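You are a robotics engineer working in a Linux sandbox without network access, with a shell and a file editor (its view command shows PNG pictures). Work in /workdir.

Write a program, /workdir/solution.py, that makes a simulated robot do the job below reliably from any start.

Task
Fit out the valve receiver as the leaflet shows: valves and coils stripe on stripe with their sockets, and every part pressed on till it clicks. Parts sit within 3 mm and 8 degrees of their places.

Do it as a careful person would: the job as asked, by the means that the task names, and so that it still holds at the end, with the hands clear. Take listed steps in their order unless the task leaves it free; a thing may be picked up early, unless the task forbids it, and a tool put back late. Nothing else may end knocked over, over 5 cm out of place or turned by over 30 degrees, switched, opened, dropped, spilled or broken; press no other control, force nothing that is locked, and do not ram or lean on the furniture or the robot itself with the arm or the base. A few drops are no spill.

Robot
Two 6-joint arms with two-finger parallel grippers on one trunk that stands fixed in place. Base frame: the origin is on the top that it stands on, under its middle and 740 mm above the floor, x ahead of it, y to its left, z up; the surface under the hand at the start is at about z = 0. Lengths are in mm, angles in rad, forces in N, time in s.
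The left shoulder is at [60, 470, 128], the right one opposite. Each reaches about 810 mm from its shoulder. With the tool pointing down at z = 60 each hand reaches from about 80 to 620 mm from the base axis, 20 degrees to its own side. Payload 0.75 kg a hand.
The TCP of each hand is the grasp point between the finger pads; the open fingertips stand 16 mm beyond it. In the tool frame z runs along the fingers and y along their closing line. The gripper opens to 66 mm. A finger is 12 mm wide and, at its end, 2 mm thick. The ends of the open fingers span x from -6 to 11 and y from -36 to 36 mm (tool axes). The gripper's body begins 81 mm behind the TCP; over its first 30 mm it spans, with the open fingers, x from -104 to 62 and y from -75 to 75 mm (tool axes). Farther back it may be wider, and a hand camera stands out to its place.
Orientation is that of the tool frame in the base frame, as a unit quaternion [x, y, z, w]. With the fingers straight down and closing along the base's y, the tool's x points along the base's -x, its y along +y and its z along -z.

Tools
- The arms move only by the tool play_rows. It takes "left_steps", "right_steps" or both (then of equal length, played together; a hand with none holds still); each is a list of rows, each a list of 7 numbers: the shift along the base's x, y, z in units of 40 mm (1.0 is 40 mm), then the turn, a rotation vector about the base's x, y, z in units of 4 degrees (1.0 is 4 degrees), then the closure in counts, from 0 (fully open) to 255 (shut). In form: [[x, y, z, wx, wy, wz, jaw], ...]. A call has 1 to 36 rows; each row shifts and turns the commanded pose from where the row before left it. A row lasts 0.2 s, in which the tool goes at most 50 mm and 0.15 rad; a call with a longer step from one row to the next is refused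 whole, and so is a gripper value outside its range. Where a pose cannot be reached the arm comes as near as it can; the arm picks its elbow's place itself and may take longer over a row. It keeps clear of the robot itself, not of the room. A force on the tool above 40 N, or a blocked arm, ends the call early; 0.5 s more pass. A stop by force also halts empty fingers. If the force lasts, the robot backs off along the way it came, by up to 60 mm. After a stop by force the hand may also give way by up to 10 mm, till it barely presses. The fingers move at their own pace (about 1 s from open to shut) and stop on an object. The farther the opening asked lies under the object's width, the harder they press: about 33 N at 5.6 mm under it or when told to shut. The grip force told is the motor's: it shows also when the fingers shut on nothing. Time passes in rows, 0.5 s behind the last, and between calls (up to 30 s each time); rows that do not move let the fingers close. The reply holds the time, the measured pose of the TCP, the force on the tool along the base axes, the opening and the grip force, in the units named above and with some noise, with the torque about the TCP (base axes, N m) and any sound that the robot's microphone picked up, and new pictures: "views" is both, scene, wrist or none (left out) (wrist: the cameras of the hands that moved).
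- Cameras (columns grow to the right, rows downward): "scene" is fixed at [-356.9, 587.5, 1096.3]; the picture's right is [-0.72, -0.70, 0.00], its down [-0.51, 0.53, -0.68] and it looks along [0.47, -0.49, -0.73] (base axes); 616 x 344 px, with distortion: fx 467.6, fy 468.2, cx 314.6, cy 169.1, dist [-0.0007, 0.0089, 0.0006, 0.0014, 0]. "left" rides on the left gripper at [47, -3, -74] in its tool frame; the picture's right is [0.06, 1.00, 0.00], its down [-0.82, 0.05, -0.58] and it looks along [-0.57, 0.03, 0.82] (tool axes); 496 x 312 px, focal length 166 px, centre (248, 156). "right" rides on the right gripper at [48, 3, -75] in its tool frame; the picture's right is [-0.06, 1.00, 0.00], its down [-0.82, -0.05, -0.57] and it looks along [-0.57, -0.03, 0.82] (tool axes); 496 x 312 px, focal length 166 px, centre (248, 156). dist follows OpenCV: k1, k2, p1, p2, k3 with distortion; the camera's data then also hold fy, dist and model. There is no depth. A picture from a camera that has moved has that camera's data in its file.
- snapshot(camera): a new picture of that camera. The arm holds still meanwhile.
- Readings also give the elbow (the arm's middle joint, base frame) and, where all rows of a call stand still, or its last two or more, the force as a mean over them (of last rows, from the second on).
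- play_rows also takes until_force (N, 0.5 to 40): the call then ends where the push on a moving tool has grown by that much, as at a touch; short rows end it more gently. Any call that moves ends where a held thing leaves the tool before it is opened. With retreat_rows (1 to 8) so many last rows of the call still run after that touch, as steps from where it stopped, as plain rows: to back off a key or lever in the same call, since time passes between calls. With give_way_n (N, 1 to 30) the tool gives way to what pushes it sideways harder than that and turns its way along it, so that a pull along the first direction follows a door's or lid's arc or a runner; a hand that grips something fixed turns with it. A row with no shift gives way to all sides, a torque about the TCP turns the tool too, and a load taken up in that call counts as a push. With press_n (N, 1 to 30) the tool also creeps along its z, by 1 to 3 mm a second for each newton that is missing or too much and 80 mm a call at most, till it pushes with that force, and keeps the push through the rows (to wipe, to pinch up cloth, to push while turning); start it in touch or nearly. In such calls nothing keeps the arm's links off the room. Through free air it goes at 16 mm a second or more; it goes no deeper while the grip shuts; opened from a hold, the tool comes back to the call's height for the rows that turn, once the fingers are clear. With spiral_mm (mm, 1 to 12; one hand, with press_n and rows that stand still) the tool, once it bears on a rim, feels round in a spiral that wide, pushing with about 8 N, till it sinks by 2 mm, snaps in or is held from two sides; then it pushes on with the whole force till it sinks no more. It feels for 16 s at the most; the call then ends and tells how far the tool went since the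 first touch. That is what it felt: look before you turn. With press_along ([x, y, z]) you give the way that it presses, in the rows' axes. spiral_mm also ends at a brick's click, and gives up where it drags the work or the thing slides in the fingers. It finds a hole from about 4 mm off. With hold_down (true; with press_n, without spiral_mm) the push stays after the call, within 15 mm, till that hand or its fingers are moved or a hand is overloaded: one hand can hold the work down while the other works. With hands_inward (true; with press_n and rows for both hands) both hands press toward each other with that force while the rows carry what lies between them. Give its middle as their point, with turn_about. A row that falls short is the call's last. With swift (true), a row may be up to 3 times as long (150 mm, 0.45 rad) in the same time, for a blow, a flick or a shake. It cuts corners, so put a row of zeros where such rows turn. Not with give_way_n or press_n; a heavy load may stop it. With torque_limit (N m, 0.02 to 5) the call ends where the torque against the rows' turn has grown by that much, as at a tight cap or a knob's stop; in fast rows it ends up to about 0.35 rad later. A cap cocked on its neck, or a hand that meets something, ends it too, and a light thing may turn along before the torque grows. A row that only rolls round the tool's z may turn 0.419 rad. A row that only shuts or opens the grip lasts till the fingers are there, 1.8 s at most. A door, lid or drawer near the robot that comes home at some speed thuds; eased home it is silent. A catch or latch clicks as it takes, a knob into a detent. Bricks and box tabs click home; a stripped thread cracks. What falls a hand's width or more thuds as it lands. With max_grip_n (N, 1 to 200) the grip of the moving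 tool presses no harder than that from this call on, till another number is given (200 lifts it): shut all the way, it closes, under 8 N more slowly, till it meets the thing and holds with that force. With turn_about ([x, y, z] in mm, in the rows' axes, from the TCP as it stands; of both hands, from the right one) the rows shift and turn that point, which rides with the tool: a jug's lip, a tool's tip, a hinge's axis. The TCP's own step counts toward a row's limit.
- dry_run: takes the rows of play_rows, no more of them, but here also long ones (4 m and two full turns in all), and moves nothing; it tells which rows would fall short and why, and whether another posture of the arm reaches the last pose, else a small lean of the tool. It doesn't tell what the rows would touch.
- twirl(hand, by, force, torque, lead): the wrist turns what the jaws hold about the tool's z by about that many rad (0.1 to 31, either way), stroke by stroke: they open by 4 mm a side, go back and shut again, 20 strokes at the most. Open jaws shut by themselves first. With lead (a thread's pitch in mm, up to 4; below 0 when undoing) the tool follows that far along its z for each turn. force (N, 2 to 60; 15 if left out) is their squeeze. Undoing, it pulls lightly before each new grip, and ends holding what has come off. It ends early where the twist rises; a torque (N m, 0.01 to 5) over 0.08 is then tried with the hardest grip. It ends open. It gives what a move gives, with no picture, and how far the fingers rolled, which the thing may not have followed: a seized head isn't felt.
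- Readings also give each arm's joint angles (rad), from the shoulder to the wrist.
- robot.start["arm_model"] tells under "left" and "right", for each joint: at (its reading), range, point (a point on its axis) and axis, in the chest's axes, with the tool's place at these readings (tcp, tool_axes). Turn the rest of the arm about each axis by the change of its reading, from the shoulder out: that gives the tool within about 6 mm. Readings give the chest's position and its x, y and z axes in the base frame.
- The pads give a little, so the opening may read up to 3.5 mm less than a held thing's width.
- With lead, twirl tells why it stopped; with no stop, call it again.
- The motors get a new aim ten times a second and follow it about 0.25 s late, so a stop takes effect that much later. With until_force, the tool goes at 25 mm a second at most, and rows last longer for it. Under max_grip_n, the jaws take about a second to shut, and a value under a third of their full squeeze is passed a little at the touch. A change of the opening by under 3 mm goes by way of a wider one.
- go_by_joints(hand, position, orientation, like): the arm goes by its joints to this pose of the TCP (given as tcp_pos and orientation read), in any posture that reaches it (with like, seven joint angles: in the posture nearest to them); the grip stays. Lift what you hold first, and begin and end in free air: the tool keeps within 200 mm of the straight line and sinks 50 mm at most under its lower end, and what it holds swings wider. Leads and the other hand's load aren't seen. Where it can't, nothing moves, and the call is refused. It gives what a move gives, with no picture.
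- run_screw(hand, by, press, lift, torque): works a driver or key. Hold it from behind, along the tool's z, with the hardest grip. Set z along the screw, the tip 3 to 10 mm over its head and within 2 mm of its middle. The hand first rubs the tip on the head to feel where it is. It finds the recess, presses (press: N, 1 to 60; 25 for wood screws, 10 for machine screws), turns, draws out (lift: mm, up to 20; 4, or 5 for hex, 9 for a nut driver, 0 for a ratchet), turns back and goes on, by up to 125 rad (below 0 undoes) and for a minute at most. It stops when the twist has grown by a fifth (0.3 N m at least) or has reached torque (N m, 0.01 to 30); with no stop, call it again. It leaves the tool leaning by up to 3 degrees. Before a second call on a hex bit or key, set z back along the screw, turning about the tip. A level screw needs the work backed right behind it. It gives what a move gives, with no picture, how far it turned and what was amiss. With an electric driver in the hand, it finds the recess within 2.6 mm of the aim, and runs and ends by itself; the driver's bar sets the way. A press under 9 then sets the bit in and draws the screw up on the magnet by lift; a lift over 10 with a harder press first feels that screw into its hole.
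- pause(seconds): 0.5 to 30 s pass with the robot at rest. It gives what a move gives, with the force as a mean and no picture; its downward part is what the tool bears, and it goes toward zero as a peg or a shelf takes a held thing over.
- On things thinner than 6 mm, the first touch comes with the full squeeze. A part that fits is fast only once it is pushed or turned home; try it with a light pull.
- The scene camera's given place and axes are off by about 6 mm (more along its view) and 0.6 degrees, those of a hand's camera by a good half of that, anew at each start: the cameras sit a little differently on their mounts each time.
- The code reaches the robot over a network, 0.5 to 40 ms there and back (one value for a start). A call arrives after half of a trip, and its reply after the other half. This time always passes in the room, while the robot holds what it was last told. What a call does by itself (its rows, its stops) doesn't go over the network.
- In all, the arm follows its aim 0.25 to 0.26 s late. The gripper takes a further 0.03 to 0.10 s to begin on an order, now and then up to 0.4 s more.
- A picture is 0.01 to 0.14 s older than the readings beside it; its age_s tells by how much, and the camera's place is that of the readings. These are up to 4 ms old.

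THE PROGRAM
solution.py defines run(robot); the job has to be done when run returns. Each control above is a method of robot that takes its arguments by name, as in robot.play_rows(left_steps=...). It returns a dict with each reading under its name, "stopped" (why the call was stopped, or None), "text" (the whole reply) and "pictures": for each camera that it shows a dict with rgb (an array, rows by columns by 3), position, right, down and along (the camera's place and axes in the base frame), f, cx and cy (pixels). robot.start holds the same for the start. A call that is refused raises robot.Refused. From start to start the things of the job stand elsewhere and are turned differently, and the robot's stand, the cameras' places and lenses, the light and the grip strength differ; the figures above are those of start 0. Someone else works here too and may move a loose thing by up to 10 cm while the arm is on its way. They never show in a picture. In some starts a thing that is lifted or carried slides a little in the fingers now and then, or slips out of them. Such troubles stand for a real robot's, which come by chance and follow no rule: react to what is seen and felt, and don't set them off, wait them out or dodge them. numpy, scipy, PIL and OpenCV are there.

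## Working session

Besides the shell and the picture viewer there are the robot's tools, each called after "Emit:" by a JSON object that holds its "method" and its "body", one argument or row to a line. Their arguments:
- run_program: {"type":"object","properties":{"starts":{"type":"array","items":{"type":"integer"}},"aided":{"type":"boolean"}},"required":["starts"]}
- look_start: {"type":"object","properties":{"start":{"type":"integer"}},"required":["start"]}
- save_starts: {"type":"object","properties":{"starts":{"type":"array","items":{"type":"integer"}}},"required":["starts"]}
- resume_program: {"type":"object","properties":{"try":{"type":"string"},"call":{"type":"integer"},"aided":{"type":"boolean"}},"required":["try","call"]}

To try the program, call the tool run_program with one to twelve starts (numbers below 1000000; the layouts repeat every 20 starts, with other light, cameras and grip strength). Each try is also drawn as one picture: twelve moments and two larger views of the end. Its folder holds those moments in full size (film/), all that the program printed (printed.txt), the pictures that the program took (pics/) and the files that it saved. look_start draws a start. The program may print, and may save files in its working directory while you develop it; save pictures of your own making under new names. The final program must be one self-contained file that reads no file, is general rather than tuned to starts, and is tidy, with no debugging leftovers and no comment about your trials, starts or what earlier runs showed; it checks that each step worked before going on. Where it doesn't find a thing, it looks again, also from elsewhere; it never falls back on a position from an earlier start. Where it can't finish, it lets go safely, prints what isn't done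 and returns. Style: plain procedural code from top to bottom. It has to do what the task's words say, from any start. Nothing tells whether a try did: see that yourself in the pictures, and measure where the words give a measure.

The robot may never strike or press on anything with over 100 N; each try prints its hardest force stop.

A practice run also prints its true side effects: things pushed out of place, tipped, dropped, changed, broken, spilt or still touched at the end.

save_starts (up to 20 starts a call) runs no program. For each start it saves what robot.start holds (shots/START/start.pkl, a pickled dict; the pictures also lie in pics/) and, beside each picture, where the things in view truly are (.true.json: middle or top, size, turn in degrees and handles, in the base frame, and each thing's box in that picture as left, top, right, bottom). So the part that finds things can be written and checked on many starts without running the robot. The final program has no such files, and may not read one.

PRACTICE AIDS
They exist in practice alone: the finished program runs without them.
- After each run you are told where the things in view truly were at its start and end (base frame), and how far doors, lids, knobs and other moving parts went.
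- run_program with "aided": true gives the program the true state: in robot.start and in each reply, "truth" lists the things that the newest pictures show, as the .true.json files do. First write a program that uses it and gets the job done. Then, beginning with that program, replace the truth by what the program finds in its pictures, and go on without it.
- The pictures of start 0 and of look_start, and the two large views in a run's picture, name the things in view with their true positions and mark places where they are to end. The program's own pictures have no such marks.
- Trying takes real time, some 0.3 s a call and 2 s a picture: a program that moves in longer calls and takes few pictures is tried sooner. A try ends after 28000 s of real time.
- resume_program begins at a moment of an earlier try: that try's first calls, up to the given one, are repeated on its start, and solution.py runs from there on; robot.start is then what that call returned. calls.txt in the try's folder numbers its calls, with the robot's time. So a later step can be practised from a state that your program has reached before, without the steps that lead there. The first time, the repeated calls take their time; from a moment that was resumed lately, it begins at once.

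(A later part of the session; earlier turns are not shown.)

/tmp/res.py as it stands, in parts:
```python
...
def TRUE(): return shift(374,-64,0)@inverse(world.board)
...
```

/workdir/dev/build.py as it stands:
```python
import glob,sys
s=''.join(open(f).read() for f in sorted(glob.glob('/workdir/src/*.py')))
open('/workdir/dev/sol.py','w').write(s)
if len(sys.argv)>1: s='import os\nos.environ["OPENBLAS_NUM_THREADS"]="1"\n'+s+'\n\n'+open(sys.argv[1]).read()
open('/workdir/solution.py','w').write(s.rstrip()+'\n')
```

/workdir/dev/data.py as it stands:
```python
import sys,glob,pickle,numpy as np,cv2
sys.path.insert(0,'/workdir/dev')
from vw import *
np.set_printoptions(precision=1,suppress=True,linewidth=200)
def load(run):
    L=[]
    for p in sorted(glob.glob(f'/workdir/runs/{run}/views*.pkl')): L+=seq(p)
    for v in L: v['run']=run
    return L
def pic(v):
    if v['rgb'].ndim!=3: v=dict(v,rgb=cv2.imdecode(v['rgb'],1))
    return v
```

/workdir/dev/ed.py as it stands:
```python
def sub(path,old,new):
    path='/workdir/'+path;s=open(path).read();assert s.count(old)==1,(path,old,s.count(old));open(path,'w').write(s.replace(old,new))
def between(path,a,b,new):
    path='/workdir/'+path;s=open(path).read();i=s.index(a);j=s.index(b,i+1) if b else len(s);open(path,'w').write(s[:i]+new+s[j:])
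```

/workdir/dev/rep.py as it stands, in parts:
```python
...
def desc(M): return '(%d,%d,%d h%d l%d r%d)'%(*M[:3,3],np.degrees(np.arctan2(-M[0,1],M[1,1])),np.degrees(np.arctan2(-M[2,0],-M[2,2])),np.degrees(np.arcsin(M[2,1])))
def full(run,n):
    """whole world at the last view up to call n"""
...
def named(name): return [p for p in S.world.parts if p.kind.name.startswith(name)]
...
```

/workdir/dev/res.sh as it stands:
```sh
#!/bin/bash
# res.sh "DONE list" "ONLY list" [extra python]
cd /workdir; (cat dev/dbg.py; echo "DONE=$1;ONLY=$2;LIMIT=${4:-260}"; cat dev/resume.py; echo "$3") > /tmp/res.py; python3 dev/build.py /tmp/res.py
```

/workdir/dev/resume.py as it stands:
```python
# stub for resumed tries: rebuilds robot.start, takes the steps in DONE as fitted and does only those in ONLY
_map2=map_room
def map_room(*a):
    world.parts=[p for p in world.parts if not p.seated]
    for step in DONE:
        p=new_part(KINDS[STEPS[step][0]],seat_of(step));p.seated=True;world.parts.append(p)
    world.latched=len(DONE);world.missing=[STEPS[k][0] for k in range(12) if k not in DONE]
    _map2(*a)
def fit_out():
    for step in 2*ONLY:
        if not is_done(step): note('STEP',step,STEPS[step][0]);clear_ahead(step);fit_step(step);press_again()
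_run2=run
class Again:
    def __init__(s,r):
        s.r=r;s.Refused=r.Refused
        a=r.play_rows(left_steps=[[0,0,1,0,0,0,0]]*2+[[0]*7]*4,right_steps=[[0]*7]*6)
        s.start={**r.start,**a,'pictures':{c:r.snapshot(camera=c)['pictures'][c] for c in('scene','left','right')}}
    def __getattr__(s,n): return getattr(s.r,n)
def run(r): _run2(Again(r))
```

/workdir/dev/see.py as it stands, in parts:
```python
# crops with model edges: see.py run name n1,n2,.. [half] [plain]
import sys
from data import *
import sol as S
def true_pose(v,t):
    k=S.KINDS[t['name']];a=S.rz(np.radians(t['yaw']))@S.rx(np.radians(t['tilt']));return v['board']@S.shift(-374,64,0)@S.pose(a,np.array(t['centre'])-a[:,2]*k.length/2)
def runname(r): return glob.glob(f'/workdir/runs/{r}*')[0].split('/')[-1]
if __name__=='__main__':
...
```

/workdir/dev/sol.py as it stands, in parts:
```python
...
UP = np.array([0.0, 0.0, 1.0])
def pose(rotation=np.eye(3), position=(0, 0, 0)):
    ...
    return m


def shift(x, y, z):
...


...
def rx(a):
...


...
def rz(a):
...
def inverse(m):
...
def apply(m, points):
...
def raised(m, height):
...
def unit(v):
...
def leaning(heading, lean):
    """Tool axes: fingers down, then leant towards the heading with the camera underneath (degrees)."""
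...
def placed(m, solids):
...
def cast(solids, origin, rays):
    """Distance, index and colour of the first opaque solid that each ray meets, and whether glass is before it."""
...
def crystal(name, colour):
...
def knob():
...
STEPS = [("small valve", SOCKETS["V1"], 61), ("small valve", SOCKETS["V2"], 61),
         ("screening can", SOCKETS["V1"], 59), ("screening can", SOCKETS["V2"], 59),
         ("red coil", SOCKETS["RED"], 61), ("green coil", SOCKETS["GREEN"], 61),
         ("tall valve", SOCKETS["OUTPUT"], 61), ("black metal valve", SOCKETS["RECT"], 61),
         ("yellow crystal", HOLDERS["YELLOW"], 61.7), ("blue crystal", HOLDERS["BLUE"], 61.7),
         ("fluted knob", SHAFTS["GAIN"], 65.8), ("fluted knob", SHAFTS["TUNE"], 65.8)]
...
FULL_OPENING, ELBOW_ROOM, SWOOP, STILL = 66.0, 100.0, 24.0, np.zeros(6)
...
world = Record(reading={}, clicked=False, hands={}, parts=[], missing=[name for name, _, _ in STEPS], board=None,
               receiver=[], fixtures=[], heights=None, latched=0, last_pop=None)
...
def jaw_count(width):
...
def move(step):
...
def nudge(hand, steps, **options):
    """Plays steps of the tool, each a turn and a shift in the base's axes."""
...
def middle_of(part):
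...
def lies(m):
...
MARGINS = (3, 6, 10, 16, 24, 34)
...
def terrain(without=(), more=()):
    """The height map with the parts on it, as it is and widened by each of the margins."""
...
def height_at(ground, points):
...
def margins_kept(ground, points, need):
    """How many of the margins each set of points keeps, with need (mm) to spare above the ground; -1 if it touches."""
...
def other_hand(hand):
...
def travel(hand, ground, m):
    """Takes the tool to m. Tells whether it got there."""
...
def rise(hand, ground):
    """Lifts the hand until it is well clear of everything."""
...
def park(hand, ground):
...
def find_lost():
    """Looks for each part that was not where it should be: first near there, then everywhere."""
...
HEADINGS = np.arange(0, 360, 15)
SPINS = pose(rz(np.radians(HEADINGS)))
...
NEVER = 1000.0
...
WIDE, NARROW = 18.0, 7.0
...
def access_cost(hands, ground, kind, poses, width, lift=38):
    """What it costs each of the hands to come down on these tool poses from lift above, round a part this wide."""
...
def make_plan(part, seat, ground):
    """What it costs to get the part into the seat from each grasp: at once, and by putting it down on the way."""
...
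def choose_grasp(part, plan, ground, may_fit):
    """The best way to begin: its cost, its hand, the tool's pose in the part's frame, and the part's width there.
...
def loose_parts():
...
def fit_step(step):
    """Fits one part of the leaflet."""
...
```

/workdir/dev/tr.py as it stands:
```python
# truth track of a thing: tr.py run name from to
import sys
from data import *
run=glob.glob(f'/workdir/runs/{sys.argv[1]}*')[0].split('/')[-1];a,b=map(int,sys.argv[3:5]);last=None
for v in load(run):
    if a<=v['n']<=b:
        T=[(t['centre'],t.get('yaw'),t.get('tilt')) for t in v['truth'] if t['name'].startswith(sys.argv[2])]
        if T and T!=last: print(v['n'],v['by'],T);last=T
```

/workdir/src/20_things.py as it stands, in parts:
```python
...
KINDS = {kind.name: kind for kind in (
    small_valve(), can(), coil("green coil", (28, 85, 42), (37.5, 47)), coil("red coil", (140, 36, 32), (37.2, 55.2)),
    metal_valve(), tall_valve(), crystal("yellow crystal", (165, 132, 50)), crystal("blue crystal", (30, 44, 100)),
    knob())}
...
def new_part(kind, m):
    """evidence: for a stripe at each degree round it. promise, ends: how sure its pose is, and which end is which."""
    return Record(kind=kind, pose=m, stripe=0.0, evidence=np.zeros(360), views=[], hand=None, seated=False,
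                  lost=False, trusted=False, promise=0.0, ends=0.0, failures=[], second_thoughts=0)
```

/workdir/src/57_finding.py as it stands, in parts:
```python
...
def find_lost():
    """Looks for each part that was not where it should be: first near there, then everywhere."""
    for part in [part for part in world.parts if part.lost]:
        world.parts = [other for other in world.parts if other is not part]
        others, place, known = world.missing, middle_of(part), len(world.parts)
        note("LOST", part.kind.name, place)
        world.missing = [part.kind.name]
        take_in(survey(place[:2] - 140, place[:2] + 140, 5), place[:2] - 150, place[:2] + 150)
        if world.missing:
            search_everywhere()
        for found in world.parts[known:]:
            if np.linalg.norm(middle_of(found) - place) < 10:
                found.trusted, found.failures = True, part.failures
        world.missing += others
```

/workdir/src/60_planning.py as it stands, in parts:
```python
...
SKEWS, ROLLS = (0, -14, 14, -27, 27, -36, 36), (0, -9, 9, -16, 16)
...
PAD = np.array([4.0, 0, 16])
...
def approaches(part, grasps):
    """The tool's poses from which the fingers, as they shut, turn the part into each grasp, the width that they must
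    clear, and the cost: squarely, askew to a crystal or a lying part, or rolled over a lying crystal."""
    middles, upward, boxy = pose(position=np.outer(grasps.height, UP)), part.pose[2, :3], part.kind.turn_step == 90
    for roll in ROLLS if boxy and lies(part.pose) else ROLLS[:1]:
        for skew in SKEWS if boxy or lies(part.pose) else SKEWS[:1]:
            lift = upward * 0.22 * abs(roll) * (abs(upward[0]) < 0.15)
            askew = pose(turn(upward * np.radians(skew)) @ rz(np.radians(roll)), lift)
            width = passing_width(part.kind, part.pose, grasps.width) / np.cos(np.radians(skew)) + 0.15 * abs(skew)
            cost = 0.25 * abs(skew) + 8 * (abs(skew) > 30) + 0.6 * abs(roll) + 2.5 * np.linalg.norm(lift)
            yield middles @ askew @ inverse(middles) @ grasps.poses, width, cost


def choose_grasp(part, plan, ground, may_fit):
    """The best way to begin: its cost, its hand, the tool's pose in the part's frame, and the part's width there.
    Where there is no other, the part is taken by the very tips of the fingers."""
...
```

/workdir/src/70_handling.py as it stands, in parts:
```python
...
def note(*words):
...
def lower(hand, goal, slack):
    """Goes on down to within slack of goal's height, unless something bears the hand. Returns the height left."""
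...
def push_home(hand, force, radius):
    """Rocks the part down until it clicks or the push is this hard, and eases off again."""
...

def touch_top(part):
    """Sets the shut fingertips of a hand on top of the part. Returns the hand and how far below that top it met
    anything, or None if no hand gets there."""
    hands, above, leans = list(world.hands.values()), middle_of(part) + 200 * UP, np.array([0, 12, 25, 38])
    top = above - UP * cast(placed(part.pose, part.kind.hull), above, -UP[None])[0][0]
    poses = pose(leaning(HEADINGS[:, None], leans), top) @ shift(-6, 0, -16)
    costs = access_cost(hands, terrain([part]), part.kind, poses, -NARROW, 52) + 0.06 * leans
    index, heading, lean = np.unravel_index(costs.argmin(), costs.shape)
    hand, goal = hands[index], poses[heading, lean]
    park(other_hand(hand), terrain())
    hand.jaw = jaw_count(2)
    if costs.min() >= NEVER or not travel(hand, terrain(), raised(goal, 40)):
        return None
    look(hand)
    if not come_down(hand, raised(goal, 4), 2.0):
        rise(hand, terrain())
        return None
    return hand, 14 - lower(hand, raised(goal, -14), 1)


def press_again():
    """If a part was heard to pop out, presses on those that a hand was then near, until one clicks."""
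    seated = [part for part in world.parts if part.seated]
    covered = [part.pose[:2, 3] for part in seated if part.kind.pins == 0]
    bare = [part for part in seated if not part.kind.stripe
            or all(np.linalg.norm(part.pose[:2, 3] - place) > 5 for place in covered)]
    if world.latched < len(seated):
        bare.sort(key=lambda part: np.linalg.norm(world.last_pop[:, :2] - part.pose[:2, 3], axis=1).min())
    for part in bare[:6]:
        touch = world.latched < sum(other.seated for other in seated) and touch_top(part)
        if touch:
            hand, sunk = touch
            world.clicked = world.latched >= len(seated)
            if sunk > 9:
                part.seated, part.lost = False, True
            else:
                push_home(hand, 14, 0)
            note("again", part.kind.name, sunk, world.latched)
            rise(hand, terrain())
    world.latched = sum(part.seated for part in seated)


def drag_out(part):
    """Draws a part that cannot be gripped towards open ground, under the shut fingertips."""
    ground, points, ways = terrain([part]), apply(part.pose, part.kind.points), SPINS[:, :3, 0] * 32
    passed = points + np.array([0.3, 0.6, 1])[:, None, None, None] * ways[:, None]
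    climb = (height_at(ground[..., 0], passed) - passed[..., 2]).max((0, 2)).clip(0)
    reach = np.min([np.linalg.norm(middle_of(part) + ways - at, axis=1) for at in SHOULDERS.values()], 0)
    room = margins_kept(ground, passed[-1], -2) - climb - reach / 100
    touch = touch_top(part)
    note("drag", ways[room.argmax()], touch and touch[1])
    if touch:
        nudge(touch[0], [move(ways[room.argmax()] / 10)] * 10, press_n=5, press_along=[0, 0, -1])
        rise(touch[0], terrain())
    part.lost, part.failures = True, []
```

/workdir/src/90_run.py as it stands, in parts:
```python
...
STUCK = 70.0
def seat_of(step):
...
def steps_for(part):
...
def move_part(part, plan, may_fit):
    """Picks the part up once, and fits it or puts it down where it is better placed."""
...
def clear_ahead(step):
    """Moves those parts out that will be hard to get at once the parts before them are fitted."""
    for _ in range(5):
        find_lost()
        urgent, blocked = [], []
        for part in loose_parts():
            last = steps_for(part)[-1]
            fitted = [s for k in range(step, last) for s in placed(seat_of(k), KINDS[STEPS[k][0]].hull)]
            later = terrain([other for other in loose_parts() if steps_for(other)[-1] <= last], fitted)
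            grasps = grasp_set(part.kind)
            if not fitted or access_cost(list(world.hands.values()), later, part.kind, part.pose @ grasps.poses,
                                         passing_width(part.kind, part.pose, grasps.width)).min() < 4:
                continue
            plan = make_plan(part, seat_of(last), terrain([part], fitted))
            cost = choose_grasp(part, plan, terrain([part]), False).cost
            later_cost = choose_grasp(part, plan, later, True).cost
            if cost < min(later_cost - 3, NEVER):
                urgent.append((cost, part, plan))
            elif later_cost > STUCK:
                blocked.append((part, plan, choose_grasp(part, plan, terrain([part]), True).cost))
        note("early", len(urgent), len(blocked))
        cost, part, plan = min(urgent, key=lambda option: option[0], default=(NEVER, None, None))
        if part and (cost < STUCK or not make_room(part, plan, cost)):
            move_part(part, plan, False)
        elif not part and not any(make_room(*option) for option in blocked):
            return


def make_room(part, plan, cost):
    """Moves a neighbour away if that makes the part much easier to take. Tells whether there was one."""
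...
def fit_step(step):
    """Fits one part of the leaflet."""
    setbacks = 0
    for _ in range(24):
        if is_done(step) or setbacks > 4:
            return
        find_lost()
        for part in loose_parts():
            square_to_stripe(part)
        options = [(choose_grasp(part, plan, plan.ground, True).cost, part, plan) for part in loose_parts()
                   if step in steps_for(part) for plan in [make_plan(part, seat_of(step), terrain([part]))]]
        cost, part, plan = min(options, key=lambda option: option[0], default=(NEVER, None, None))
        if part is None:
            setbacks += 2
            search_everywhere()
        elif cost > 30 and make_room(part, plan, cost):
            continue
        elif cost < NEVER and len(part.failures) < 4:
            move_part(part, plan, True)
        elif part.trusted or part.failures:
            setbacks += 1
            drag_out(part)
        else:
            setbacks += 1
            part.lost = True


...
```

```bash
cd /workdir; cat > /tmp/e.py <<'E'
import sys;sys.path.insert(0,'/workdir/dev')
from ed import *
between('src/70_handling.py','def touch_top(part):','    park(other_hand(hand), terrain())\n    hand.jaw = jaw_count(2)','''def choose_touch(part, ground, way=np.zeros(3)):
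    """The best way to set shut fingertips on top of the part and then to move them this way: cost, hand and pose."""
    hands, above, leans = list(world.hands.values()), middle_of(part) + 200 * UP, np.array([0, 8, 16, 25, 38])
    top = above - UP * cast(placed(part.pose, part.kind.hull), above, -UP[None])[0][0]
    poses = pose(leaning(HEADINGS[:, None], leans), top) @ shift(-6, 0, -16)
    passed = pose(position=np.outer([0, 0.5, 1], way))[:, None, None] @ poses
    costs = access_cost(hands, ground, part.kind, passed, -NARROW, 52).max(1) + 0.06 * leans
    index, heading, lean = np.unravel_index(costs.argmin(), costs.shape)
    return Record(cost=costs.min(), hand=hands[index], pose=poses[heading, lean])


def touch_top(touch):
    """Sets the shut fingertips down as chosen. Returns how far below that they met anything, or None if they do not get
    there."""
    hand, goal = touch.hand, touch.pose
''')
sub('src/70_handling.py','if costs.min() >= NEVER or not travel(hand, terrain(), raised(goal, 40)):','if touch.cost >= NEVER or not travel(hand, terrain(), raised(goal, 40)):')
sub('src/70_handling.py','return hand, 14 - lower(hand, raised(goal, -14), 1)','return 14 - lower(hand, raised(goal, -14), 1)')
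sub('src/70_handling.py','''        touch = world.latched < sum(other.seated for other in seated) and touch_top(part)
        if touch:
            hand, sunk = touch
            world.clicked = world.latched >= len(seated)
            if sunk > 9:
                part.seated, part.lost = False, True
            else:
                push_home(hand, 14, 0)
            note("again", part.kind.name, sunk, world.latched)
            rise(hand, terrain())
''','''        if world.latched >= sum(other.seated for other in seated):
            break
        touch = choose_touch(part, terrain([part]))
        sunk = touch_top(touch)
        if sunk is not None:
            world.clicked = world.latched >= len(seated)
            if sunk > 9:
                part.seated, part.lost = False, True
            else:
                push_home(touch.hand, 14, 0)
            note("again", part.kind.name, sunk, world.latched)
            rise(touch.hand, terrain())
''')
between('src/70_handling.py','def drag_out(part):',None,'''def drag_out(part, plan, limit):
    """Draws a part that cannot be gripped over even ground to a better place, under the shut fingertips, if that and
    taking it there cost less than limit. Tells whether it tried."""
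    ground, points, options = terrain([part]), apply(part.pose, part.kind.points), []
    for way in np.vstack([SPINS[::2, :3, 0] * 28, SPINS[::2, :3, 0] * 48]):
        steps, touch = np.linspace(0, way, 5), choose_touch(part, ground, way)
        climb = (height_at(ground[..., 0], points + steps[1:, None]) - points[:, 2]).max().clip(0)
        uneven = np.ptp(height_at(ground[..., 0], middle_of(part) + 1.2 * steps))
        if touch.cost < NEVER:
            there = choose_grasp(new_part(part.kind, shift(*way) @ part.pose), plan, ground, True).cost
            cramped = len(MARGINS) - margins_kept(ground, points + way, -2)
            options.append((min(there, 100) + touch.cost / 2 + 3 * (climb + uneven) + cramped, way, touch))
    cost, way, touch = min(options, key=lambda option: option[0], default=(NEVER, None, None))
    note("drag", cost, way, len(options), touch and touch.pose)
    if cost + 10 * part.drags >= limit:
        return False
    if touch_top(touch) is not None:
        nudge(touch.hand, [move(way / 16)] * 16, press_n=5, press_along=[0, 0, -1])
        rise(touch.hand, terrain())
    part.lost, part.failures, part.drags = True, [], part.drags + 1
    return True

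''')
sub('src/20_things.py','failures=[], second_thoughts=0)','failures=[], second_thoughts=0, drags=0)')
sub('src/57_finding.py','''        for found in world.parts[known:]:
''','''        for found in world.parts[known:]:
            found.drags = part.drags
''')
sub('src/90_run.py','''        if part and (cost < STUCK or not make_room(part, plan, cost)):
            move_part(part, plan, False)
        elif not part and not any(make_room(*option) for option in blocked):
            return
''','''        if part is None:
            if not any(make_room(part, plan, cost) or cost > STUCK and drag_out(part, plan, STUCK)
                       for part, plan, cost in blocked):
                return
        elif not (cost > STUCK and make_room(part, plan, cost) or len(part.failures) > 3 and drag_out(part, plan, STUCK)):
            move_part(part, plan, False)
''')
sub('src/90_run.py','''        elif part.trusted or part.failures:
            setbacks += 1
            drag_out(part)
        else:
            setbacks += 1
            part.lost = True
''','''        else:
            setbacks += 1
            if not (part.trusted or part.failures) or not drag_out(part, plan, NEVER):
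                part.lost, part.failures = True, []
''')
E
python3 /tmp/e.py; python3 dev/build.py; cd dev; cat > t_drag2.py <<'E'
from rep import *
import time
w=full('039_start514',63);w.parts=[];gr=S.terrain();B=w.board@S.shift(-374,64,0);rng=np.random.default_rng(1)
S.note=lambda *a: print('   ',a[1:4],desc(a[4]) if a[4] is not None else None) if a[0]=='drag' else 0
S.touch_top=lambda t:None
for name,stand in (('fluted knob',1),('blue crystal',0)):
    kind=S.KINDS[name];part=S.new_part(kind,np.eye(4));plan=S.make_plan(part,S.seat_of(S.steps_for(part)[-1]),gr);n=0;tot=0
    while n<10:
        x,y,a=(491,35,0) if tot==0 else (rng.uniform(476,520),rng.uniform(-200,80),rng.uniform(0,360));tot+=1
        m=S.pose(S.rz(np.radians(a)),(x,y,9)) if stand else S.pose(S.rz(np.radians(a))@S.rx(np.pi/2),(x,y,9+kind.lying))@S.shift(0,0,-kind.length/2)
        part.pose=B@m;P=S.apply(part.pose,kind.points);part.drags=0
        if (S.height_at(gr,P)[:,1]>19).any(): continue
        c=S.choose_grasp(part,plan,gr,True).cost
        if c>70: n+=1;t=time.time();print(name,int(x),int(y),int(a),c);r=S.drag_out(part,plan,70);print('   ',r,'%.1f s'%(time.time()-t))
    print(tot)
E
python3 t_drag2.py 2>&1 | paste - - - | cut -c1-200 | head -30
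```

```text
fluted knob 517 -112 152 1000.6578376576402	    (np.float64(7.420132813157301), array([ -0., -48.,   0.]), 11) (496,-82,46 h75 l8 r0)	    True 0.4 s
fluted knob 488 -64 353 1000.6578376576402	    (np.float64(10.718522343766022), array([28.,  0.,  0.]), 4) (467,-36,47 h29 l16 r0)	    True 0.3 s
fluted knob 482 29 245 1000.6578376576402	    (np.float64(14.308847607605262), array([24. , 41.6,  0. ]), 14) (461,57,47 h-90 l25 r0)	    True 0.4 s
fluted knob 485 -20 289 1000.6578376576402	    (np.float64(16.773253805554972), array([28.,  0.,  0.]), 14) (463,4,47 h75 l25 r0)	    True 0.3 s
fluted knob 486 15 76 1000.6578376576402	    (np.float64(13.80879759741558), array([24. , 41.6,  0. ]), 16) (465,43,47 h-90 l25 r0)	    True 0.4 s
fluted knob 480 -22 136 1000.6578376576402	    (np.float64(20.487420606060514), array([ 24. , -41.6,   0. ]), 4) (459,5,47 h75 l16 r0)	    True 0.3 s
fluted knob 489 -112 207 1000.6578376576402	    (np.float64(8.281018892197883), array([ 24. , -41.6,   0. ]), 9) (468,-91,46 h-75 l0 r0)	    True 0.5 s
fluted knob 488 19 90 1000.6578376576402	    (np.float64(12.170379900154371), array([24. , 41.6,  0. ]), 15) (467,47,47 h-90 l25 r0)	    True 0.3 s
fluted knob 482 -57 51 1000.6578376576402	    (np.float64(12.021756628388637), array([ 24.2, -14. ,   0. ]), 7) (460,-28,47 h90 l16 r0)	    True 0.3 s
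fluted knob 481 -99 33 1000.6578376576402	    (np.float64(12.981407739344498), array([ 41.6, -24. ,   0. ]), 7) (462,-73,46 h-14 l8 r0)	    True 0.4 s
82	blue crystal 488 -45 200 1001.1264209240354	    (np.float64(47.95388554901852), array([ 24.2, -14. ,   0. ]), 2) (466,-17,35 h75 l16 r0)
    True 1.0 s	blue crystal 497 -81 207 83.3224409167429	    (np.float64(46.788248394594575), array([14. , 24.2,  0. ]), 5) (476,-52,35 h75 l16 r0)
    True 2.8 s	blue crystal 484 -131 177 1001.1264209240354	    (np.float64(36.85015802678988), array([ 24. , -41.6,   0. ]), 2) (458,-105,35 h-165 l8 r0)
    True 1.5 s	blue crystal 483 -76 158 1001.1264209240354	    (1000.0, None, 0) None
    False 0.3 s	blue crystal 484 -101 195 115.79060403905727	    (1000.0, None, 0) None
    False 0.4 s	blue crystal 485 -109 195 114.29902957605532	    (1000.0, None, 0) None
    False 0.4 s	blue crystal 493 -101 350 1001.1264209240354	    (np.float64(51.52638556374221), array([ 14. , -24.2,   0. ]), 2) (465,-76,34 h-165 l0 r0)
    True 1.5 s	blue crystal 483 -28 13 1001.1264209240354	    (np.float64(37.78404771166514), array([ 24.2, -14. ,   0. ]), 3) (461,-2,35 h90 l25 r0)
    True 1.4 s	blue crystal 480 -141 357 1001.1264209240354	    (np.float64(57.78780429292945), array([ -0., -48.,   0.]), 2) (460,-117,34 h135 l38 r0)
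    True 2.4 s	blue crystal 487 -90 191 1001.1264209240354	    (np.float64(45.641081096830135), array([28.,  0.,  0.]), 2) (468,-62,35 h14 l8 r0)
    True 1.6 s	63	
```

```bash
cd /workdir; dev/res.sh "[]" "[0]" "" 220
```

```text
(no output)
```

Emit:
{"method": "resume_program", "body": {
  "try": "041_start614",
  "call": 79,
  "aided": true
}}

```text
start 614: the program ran to its end; ended at 680 s after 170 calls; force stops 0; side effects: none; picture: runs/042_start614/film.png
truly, at the start (base frame, mm): small valve middle [141.0, 119.0, 15.0], turned -3.0 degrees; small valve middle [272.0, 179.0, 24.0], turned -149.0 degrees; tall valve middle [281.0, -282.0, 31.0], turned 95.0 degrees; black metal valve middle [207.0, -219.0, 22.0], turned -89.0 degrees; red coil middle [374.0, -334.0, 51.0], turned 150.0 degrees; green coil middle [227.0, -87.0, 24.0], turned 62.0 degrees; blue crystal middle [448.0, -388.0, 5.0], turned 103.0 degrees; yellow crystal middle [528.0, -294.0, 14.0], turned 127.0 degrees; screening can middle [522.0, 198.0, 56.0], turned -18.0 degrees; fluted knob middle [519.0, -38.0, 20.0], turned 180.0 degrees; screening can middle [449.0, 145.0, 56.0], turned -137.0 degrees; fluted knob middle [116.0, -18.0, 11.0], turned -63.0 degrees; orange t-shirt middle [278.0, 398.0, 51.0], its own corners (two of the hem, then the upper outer ends) [[279.0, 484.0, 1.0], [250.0, 446.0, 2.0], [187.0, 320.0, 1.0], [208.0, 464.0, 1.0]], the middle of its top edge [241.0, 344.0, 77.0], 11% lying open; receiver chassis middle [374.0, -64.0, 65.0], turned -90.0 degrees; folded blue t-shirt middle [583.0, 387.0, 29.0], turned -89.0 degrees; blue work board middle [374.0, -64.0, 13.0], turned -90.0 degrees
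truly, at the end (base frame, mm): small valve middle [432.0, 52.0, 102.0], turned -90.0 degrees; small valve middle [272.0, 179.0, 24.0], turned -149.0 degrees; tall valve middle [281.0, -282.0, 31.0], turned 95.0 degrees; black metal valve middle [207.0, -219.0, 22.0], turned -89.0 degrees; red coil middle [374.0, -334.0, 51.0], turned 150.0 degrees; green coil middle [227.0, -87.0, 24.0], turned 62.0 degrees; blue crystal middle [448.0, -388.0, 5.0], turned 103.0 degrees; yellow crystal middle [528.0, -294.0, 14.0], turned 127.0 degrees; screening can middle [522.0, 198.0, 56.0], turned -18.0 degrees; fluted knob middle [245.0, 108.0, 20.0], turned 138.0 degrees; screening can middle [449.0, 145.0, 56.0], turned -137.0 degrees; fluted knob middle [116.0, -18.0, 11.0], turned -63.0 degrees; orange t-shirt middle [278.0, 398.0, 51.0], its own corners (two of the hem, then the upper outer ends) [[279.0, 484.0, 1.0], [250.0, 446.0, 2.0], [187.0, 320.0, 1.0], [208.0, 464.0, 1.0]], the middle of its top edge [241.0, 344.0, 77.0], 11% lying open; green t-shirt middle [328.0, -518.0, 42.0], its own corners (two of the hem, then the upper outer ends) [[292.0, -397.0, 2.0], [195.0, -551.0, 11.0], [265.0, -576.0, 11.0], [342.0, -465.0, 1.0]], the middle of its top edge [277.0, -623.0, 8.0], 12% lying open; folded blue t-shirt middle [583.0, 387.0, 29.0], turned -89.0 degrees; folded blue t-shirt middle [588.0, 393.0, 10.0], turned -91.0 degrees
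Not fitted: small valve, screening can, screening can, red coil, green coil, tall valve, black metal valve, yellow crystal, blue crystal, fluted knob, fluted knob
real 744 cpu 221 calls 166 views 51 seated 1
```

```bash
cd /workdir/dev; grep -v "swoop\|lower\|true held\|lift " ../runs/042_start614/notes.txt | cut -c1-170 | sed -n 5,50p; python3 t_drag.py 042 | cut -c1-200; python3 tr.py 042_start614 "fluted knob" 40 170 | head
```

```text
25 291 BOARD SLID 0.22 0.43 [-3.8 -0.8 -0.9]
44 320 BOARD SLID 0.17 0.45 [-0.5 3.0 1.7]
49 332 picked [[small valve [265.7 188.8 20.9] 0.90 0.45] [screening can [519.8 207.5 55.5] 0.81 1.00] [small valve [132.4 128.4 13.5] 0.68 0.39] [screening can [444.9 15
66 406 picked [[red coil [371.9 -326.3 49.0] 0.66 1.00] [fluted knob [489.1 42.5 19.5] 0.70 1.00] [fluted knob [112.1 -7.3 10.5] 0.59 1.00] [yellow crystal [526.1 -285.9 
71 444 picked [[yellow crystal [526.0 -286.0 13.5] 0.59 1.44]]
71 444 STEP 0 small valve
71 444 early 0 2
71 444 drag 119.15 [28.0 0.0 0.0] 21 (451,-375,21 h14 l0 r0)
71 444 drag 16.50 [24.0 -41.6 0.0] 16 (489,37,46 h90 l38 r0)
81 491 LOST fluted knob [489.1 42.5 19.5]
95 526 picked [[fluted knob [488.8 43.5 19.5] 0.91 1.00]]
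95 526 early 1 1
95 526 choice fluted knob 58.49 left (489,43,32 h-15 l12 r0) 7.07
97 538 BOARD SLID 0.14 0.49 [0.8 -0.7 2.4]
97 538 promise 0.88
97 538 seen [-0.0 -0.0 -0.0] [0.0 0.0 -0.0] stripe 0.00 0.00 1.00
99 541 promise 0.93
99 541 seen [0.0 -0.1 -0.0] [0.0 0.0 0.0] stripe 0.00 0.00 1.00
99 541 pick open 48.00 pose [488.8 43.4 9.0] [0.00 -0.00 1.00]
102 546 shut 26.50 expected 30.00
105 548 share 0.75 0.75
105 548 grip 0.58 26.50 [6.4 -0.1 33.6] [-0.19 -0.00 -0.98] stripe 0.00 0.00
105 548 target 10.07 False [242.0 114.0 9.0] [0.00 0.00 1.00]
107 551 share 0.74 0.74
107 551 grip 0.42 26.50 [6.5 -0.0 32.8] [-0.19 -0.01 -0.98] stripe 0.00 0.00
107 551 line up (242,113,40 h-75 l10 r0) True
111 557 down [0.9 0.6 1.2] [-0.1 -0.2 0.4] 10.90
113 560 early 0 1
113 560 drag 119.15 [28.0 0.0 0.0] 21 (451,-375,21 h14 l0 r0)
113 560 choice small valve 13.38 left (127,128,18 h176 l-30 r0) 34.40
113 560 no route 5 13 13 [-1.08 0.16 1.88 -0.03 0.92 0.23] [-1.68 0.12 2.03 0.63 1.10 1.20]
115 593 promise 0.52
115 593 seen [5.2 -2.1 4.1] [0.0 0.5 0.3] stripe 0.10 0.00 0.77
117 595 promise 0.66
117 595 seen [1.5 -1.4 -5.7] [0.1 1.5 -0.2] stripe 0.13 0.00 0.77
117 595 pick open 60.00 pose [180.1 122.6 13.8] [-1.00 0.05 -0.01]
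122 603 shut 26.40 expected 28.00
125 605 share 0.54 0.54
125 605 grip 0.09 26.40 [40.2 -0.3 21.7] [-0.89 0.00 -0.45] stripe 0.00 0.00
125 605 target 12.38 False [367.0 134.0 11.0] [0.00 0.00 1.00]
127 611 share 0.56 0.56
127 611 grip 0.39 26.40 [39.6 -0.4 22.6] [-0.89 0.00 -0.45] stripe 0.00 0.00
127 611 line up (366,135,55 h-74 l63 r0) True
134 622 down [-0.1 -0.9 1.3] [-0.6 -0.2 -0.2] 6.80
136 625 choice small valve 1.95 left (366,132,49 h74 l22 r0) 21.72
139 637 promise 0.64
042_start614 80 right way [ 24.  -41.6   0. ] went [ 22.7 -42.8 -12.7] at [495.7  26.6  52.4] F [-1.3 -1.7  9.1] [2.3 1.9 2.2] t3.7 None
40 look_over/survey [([491.0, 35.0, 20.0], -163.0, 0), ([116.0, -18.0, 11.0], -63.0, 0)]
84 look_over/survey [([491.0, 36.0, 20.0], -163.0, 0), ([116.0, -18.0, 11.0], -63.0, 0)]
105 check_grip/pick_up [([496.0, 32.0, 92.0], -163.0, 4), ([116.0, -18.0, 11.0], -63.0, 0)]
107 check_grip/put_down [([243.0, 110.0, 61.0], 136.0, 1), ([116.0, -18.0, 11.0], -63.0, 0)]
115 still_there/move_part [([245.0, 108.0, 20.0], 138.0, 0), ([116.0, -18.0, 11.0], -63.0, 0)]
127 check_grip/put_down [([116.0, -18.0, 11.0], -63.0, 0)]
139 still_there/move_part [([245.0, 108.0, 20.0], 138.0, 0), ([116.0, -18.0, 11.0], -63.0, 0)]
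141 still_there/move_part [([116.0, -18.0, 11.0], -63.0, 0)]
```

```bash
cd /workdir/dev; cat > /tmp/t.py <<'E'
import sys;sys.path.insert(0,'/workdir/dev')
from rep import *
w=full('042_start614',84)
for p in w.parts: print(p.kind.name,S.middle_of(p),p.pose[:3,2])
part=named('blue')[0];last=9
fitted=[s for k in range(0,last) for s in S.placed(S.seat_of(k),S.KINDS[S.STEPS[k][0]].hull)]
for nm,g in (('later',S.terrain([part],fitted)),('now',S.terrain([part]))):
    plan=S.make_plan(part,S.seat_of(last),g);print(nm,'fit',plan.fitting.min(),'rests',len(plan.rests),plan.by_resting.min(),S.choose_grasp(part,plan,S.terrain([part]),True).cost,S.choose_grasp(part,plan,S.terrain(S.loose_parts()),True).cost)
gr=S.terrain();im=cv2.cvtColor(np.uint8(np.clip(gr[...,0]*1.5+40,0,255)),cv2.COLOR_GRAY2BGR)
cv2.imwrite('/workdir/v/a.png',cv2.resize(np.ascontiguousarray(im[70:420,60:580][::-1,::-1]),None,fx=1.5,fy=1.5))
E
python3 /tmp/t.py
```

```text
small valve [265.7 188.8  20.9] [-0.5  0.9 -0.1]
screening can [519.8 207.5  55.5] [-0.  0.  1.]
small valve [132.4 128.4  13.5] [-1.   0.1 -0. ]
screening can [444.9 154.9  55.5] [ 0. -0.  1.]
green coil [222.8 -76.6  24.1] [ 0.9 -0.5  0. ]
black metal valve [ 204.7 -207.    18.4] [-1.  -0.1 -0.2]
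tall valve [ 276.9 -270.8   32.4] [-1.  -0.1  0.1]
blue crystal [ 445.5 -376.8    1.1] [-1.  -0.2  0. ]
red coil [ 371.9 -326.3   49. ] [ 0. -0.  1.]
fluted knob [112.1  -7.3  10.5] [-0. -0.  1.]
yellow crystal [ 526.  -286.    13.5] [ 0.8  0.6 -0. ]
later fit 1.0745935173877035 rests 40 15.296473 1001.1230808558649 1001.1230808558649
now fit 0.9867936661368084 rests 40 15.296473 1001.1230808558649 1001.1230808558649
```

```bash
cd /workdir; cat > /tmp/e.py <<'E'
import sys;sys.path.insert(0,'/workdir/dev')
from ed import *
between('src/70_handling.py','def choose_touch(','def touch_top(touch):','''def choose_touch(kind, points, grounds):
    """The best way to set the shut fingertips on the first point and to take them through the others, each over its own
    ground: the cost, the hand and its first pose."""
    hands, leans = list(world.hands.values()), np.array([0, 8, 16, 25, 38])
    poses = pose(leaning(HEADINGS[:, None], leans), points[:, None, None]) @ shift(-6, 0, -16)
    costs = 0.06 * leans + np.max([access_cost(hands, ground, kind, m, -NARROW, 52)
                                   for m, ground in zip(poses, grounds)], 0)
    index, heading, lean = np.unravel_index(costs.argmin(), costs.shape)
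    return Record(cost=costs.min(), hand=hands[index], pose=poses[0, heading, lean])


''')
sub('src/70_handling.py','def touch_top(touch):','def touch_down(touch):')
sub('src/70_handling.py','''        touch = choose_touch(part, terrain([part]))
        sunk = touch_top(touch)
''','''        touch = choose_touch(part.kind, apply(part.pose, [UP * part.kind.length]), [terrain([part])])
        sunk = touch_down(touch)
''')
between('src/70_handling.py','def drag_out(part, plan, limit):',None,'''def pushes(part, plan):
    """The ways to push a part over even ground with the shut fingertips: what that and taking it afterwards cost, how
    the fingertips go, and where they are set down."""
    grounds, middle = [terrain()] + [terrain([part])] * 4, middle_of(part)
    heights, points = grounds[1][..., 0], apply(part.pose, part.kind.points)
    for way in SPINS[::2, :3, 0]:
        edge = 100 - min(cast(placed(part.pose, part.kind.hull), middle - 100 * way, way[None])[0][0], 100)
        for length, gap in ((26, 11), (26, 20), (46, 11), (46, 20)):
            start, steps = middle - (edge + gap) * way, np.linspace(0, way, 5)
            start[2] = height_at(heights, start) + 3.5
            touch = choose_touch(part.kind, start + (gap + length) * steps, grounds)
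            if touch.cost < NEVER and start[2] < middle[2] + 3:
                moved = new_part(part.kind, shift(*length * way) @ part.pose)
                climb = (height_at(heights, points + length * steps[1:, None]) - points[:, 2]).max().clip(0)
                uneven = np.ptp(height_at(heights, middle + 1.2 * length * steps))
                cramped = len(MARGINS) - margins_kept(grounds[1], points + length * way, -2)
                cost = min(choose_grasp(moved, plan, grounds[1], True).cost, 100) + 3 * (climb + uneven) + cramped
                yield cost + touch.cost / 2 + 0.1 * gap, (gap + length - 3) * way, touch


def push_out(part, plan, limit):
    """Has a part that cannot be gripped looked at again or, if it is sure where it lies, pushes it to a better place
    provided that this costs less than limit. Tells whether it did either."""
    if part.trusted or part.failures:
        cost, way, touch = min(pushes(part, plan), key=lambda option: option[0], default=(NEVER, None, None))
        note("drag", cost, way, touch and touch.pose)
        if cost + 10 * part.pushed >= limit:
            return False
        if touch_down(touch) is not None:
            nudge(touch.hand, [move(way / 16)] * 16 + [STILL, move(-5 * unit(way))], press_n=3, press_along=[0, 0, -1])
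            rise(touch.hand, terrain())
        part.pushed += 1
    part.lost, part.failures = True, []
    return True

''')
sub('src/20_things.py','drags=0','pushed=0')
sub('src/57_finding.py','found.drags = part.drags','found.pushed = part.pushed')
sub('src/90_run.py','''cost > STUCK and drag_out(part, plan, STUCK)
''','''cost > STUCK and push_out(part, plan, STUCK)
''')
sub('src/90_run.py','''        elif not (cost > STUCK and make_room(part, plan, cost) or len(part.failures) > 3 and drag_out(part, plan, STUCK)):
            move_part(part, plan, False)
''','''        elif len(part.failures) > 3 and push_out(part, plan, STUCK):
            continue
        elif cost < STUCK or not make_room(part, plan, cost):
            move_part(part, plan, False)
''')
sub('src/90_run.py','''            if not (part.trusted or part.failures) or not drag_out(part, plan, NEVER):
''','''            if not push_out(part, plan, NEVER):
''')
E
python3 /tmp/e.py; python3 dev/build.py; cd dev; sed -i 's/S.touch_top=/S.touch_down=/; s/part.drags=0/part.pushed=0;part.trusted=True;w.parts=[part]/; s/S.drag_out/S.push_out/; s/a\[1:4\],desc(a\[4\]) if a\[4\]/"%.0f"%a[1],a[2],desc(a[3]) if a[3]/; s/print(tot)/pass/' t_drag2.py; python3 t_drag2.py 2>&1 | paste - - - | cut -c1-200 | head -30
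```

```text
fluted knob 517 -112 152 1000.6578376576402	    1000 None None	    False 1.2 s
fluted knob 488 -64 353 1000.6578376576402	    1000 None None	    False 1.2 s
fluted knob 482 29 245 1000.6578376576402	    28 [ 0. 63.  0.] (462,26,28 h-105 l38 r0)	    True 1.2 s
fluted knob 485 -20 289 1000.6578376576402	    1000 None None	    False 1.0 s
fluted knob 486 15 76 1000.6578376576402	    110 [ -0. -43.   0.] (466,81,28 h-105 l38 r0)	    False 1.2 s
fluted knob 480 -22 136 1000.6578376576402	    1000 None None	    False 1.0 s
fluted knob 489 -112 207 1000.6578376576402	    1000 None None	    False 1.8 s
fluted knob 488 19 90 1000.6578376576402	    44 [ 17.  -29.4   0. ] (455,73,28 h-105 l38 r0)	    True 1.1 s
fluted knob 482 -57 51 1000.6578376576402	    1000 None None	    False 1.1 s
fluted knob 481 -99 33 1000.6578376576402	    1000 None None	    False 1.5 s
blue crystal 488 -45 200 1001.1264209240354	    1000 None None	    False 1.1 s
blue crystal 497 -81 207 83.3224409167429	    270 [-29.4  17.    0. ] (499,-65,29 h14 l8 r0)	    False 2.2 s
blue crystal 484 -131 177 1001.1264209240354	    1000 None None	    False 2.0 s
blue crystal 483 -76 158 1001.1264209240354	    1000 None None	    False 1.5 s
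blue crystal 484 -101 195 115.79060403905727	    1000 None None	    False 1.7 s
blue crystal 485 -109 195 114.29902957605532	    1000 None None	    False 1.8 s
blue crystal 493 -101 350 1001.1264209240354	    1000 None None	    False 1.5 s
blue crystal 483 -28 13 1001.1264209240354	    1000 None None	    False 1.0 s
blue crystal 480 -141 357 1001.1264209240354	    117 [ 0. 34.  0.] (460,-148,28 h135 l38 r0)	    False 4.2 s
blue crystal 487 -90 191 1001.1264209240354	    1000 None None	    False 1.3 s
```

```bash
cd /workdir/dev; cat > t_zone2.py <<'E'
# behind the chassis: share of places where a knob or crystal cannot be taken, with variants
from rep import *
import time
w=full('039_start514',63);w.parts=[];gr=S.terrain();B=w.board@S.shift(-374,64,0);N=int(sys.argv[1])
old=S.approaches
def rolls(R):
    def f(part,grasps):
        yield from old(part,grasps)
        if not S.lies(part.pose) and part.kind.turn_step<90:
            for roll in R:
                for sg in (-1,1):
                    yield S.raised(grasps.poses@S.shift(*S.PAD)@S.pose(S.rx(np.radians(sg*roll)))@S.shift(*-S.PAD),0.15*roll),grasps.width+0.2*roll,0.8*roll
    return f
SL=S.SLANTS
for name,stand in (('fluted knob',1),):
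  for tag,ap,sl in (('now',old,SL),('slants',old,SL+(-12,6,17,27)),('9,16',rolls((9,16)),SL),('8,15,22',rolls((8,15,22)),SL),('both',rolls((8,15,22)),SL+(-12,6,17,27))):
    S.approaches=ap;S.SLANTS=sl;rng=np.random.default_rng(1)
    kind=S.KINDS[name];part=S.new_part(kind,np.eye(4));plan=S.make_plan(part,S.seat_of(S.steps_for(part)[-1]),gr);C=[];bad=[]
    while len(C)<N:
        x,y,a=rng.uniform(486,525),rng.uniform(-210,80),rng.uniform(0,360)
        m=S.pose(S.rz(np.radians(a)),(x,y,9)) if stand else S.pose(S.rz(np.radians(a))@S.rx(np.pi/2),(x,y,9+kind.lying))@S.shift(0,0,-kind.length/2)
        part.pose=B@m;P=S.apply(part.pose,kind.points)
        if (S.height_at(gr,P)[:,1]>19).any(): continue
        c=S.choose_grasp(part,plan,gr,True).cost;C.append(c)
        if c>=1000: bad.append((int(x),int(y)))
    C=np.array(C);print(name,tag,'never %.2f'%(C>=1000).mean(),'>70 %.2f'%(C>70).mean(),'>35 %.2f'%(C>35).mean(),bad[:9],flush=True)
E
python3 t_zone2.py 200 | cut -c1-220
```

```text
fluted knob now never 0.04 >70 0.04 >35 0.12 [(487, 8), (488, -24), (486, -14), (490, -26), (492, -81), (492, -32), (492, -129), (492, -1), (489, -119)]
fluted knob slants never 0.02 >70 0.02 >35 0.05 [(487, 8), (488, -24), (486, -14), (492, -1)]
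fluted knob 9,16 never 0.00 >70 0.00 >35 0.00 []
fluted knob 8,15,22 never 0.00 >70 0.00 >35 0.01 []
fluted knob both never 0.00 >70 0.00 >35 0.00 []
```

```bash
cd /workdir; cat > /tmp/e.py <<'E'
import sys;sys.path.insert(0,'/workdir/dev')
from ed import *
sub('src/60_planning.py','''squarely, askew to a crystal or a lying part, or rolled over a lying crystal."""''','''squarely, askew to a crystal or a lying part, or rolled over a lying crystal or a knob."""''')
sub('src/60_planning.py','''            yield middles @ askew @ inverse(middles) @ grasps.poses, width, cost
''','''            yield middles @ askew @ inverse(middles) @ grasps.poses, width, cost
    for roll in ROLLS[1:] if part.kind.length < part.kind.widest and not lies(part.pose) else ():
        askew = shift(*PAD) @ pose(rx(np.radians(roll))) @ shift(*-PAD)
        yield raised(grasps.poses @ askew, 0.15 * abs(roll)), grasps.width + 0.2 * abs(roll), 1.2 * abs(roll)
''')
E
python3 /tmp/e.py; cat > dev/stub_push.py <<'E'
_ap=approaches
def approaches(part,grasps):
    A=list(_ap(part,grasps))
    return A[-2:] if part.kind.name=='fluted knob' and not lies(part.pose) and len(part.failures)<2 else A
def truth_of(part):
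    T=[t for t in LAST if t['name']==part.kind.name];c=apply(TRUE(),middle_of(part))
    t=T and min(T,key=lambda t:np.linalg.norm(c-t['centre']));return t and (t['centre'],t['yaw'],t['tilt'])
LAST=[]
_look2=look
def look(hand):
    v=_look2(hand)
    if len(v.truth)>3: LAST[:]=v.truth
    return v
def fit_out():
    for step in (10,11): note('STEP',step,'knob');fit_step(step)
    rng=np.random.default_rng(int(world.board[0,3]*100))
    for name in rng.permutation(['blue crystal','small valve','red coil','yellow crystal','tall valve','black metal valve'])[:5]:
        part=[p for p in loose_parts() if p.kind.name==name][0];part.trusted=True
        plan=make_plan(part,seat_of(steps_for(part)[-1]),terrain([part]));note('PUSH',name,middle_of(part),part.pose[:3,2]);a=middle_of(part)
        if push_out(part,plan,NEVER):
            find_lost();p=min([p for p in loose_parts() if p.kind.name==name],key=lambda p:np.linalg.norm(middle_of(p)-a));note('PUSHED',middle_of(p)-a,p.pose[:3,2],truth_of(p))
E
cat dev/dbg.py dev/stub_push.py > /tmp/res.py; python3 dev/build.py /tmp/res.py
```

```text
(no output)
```

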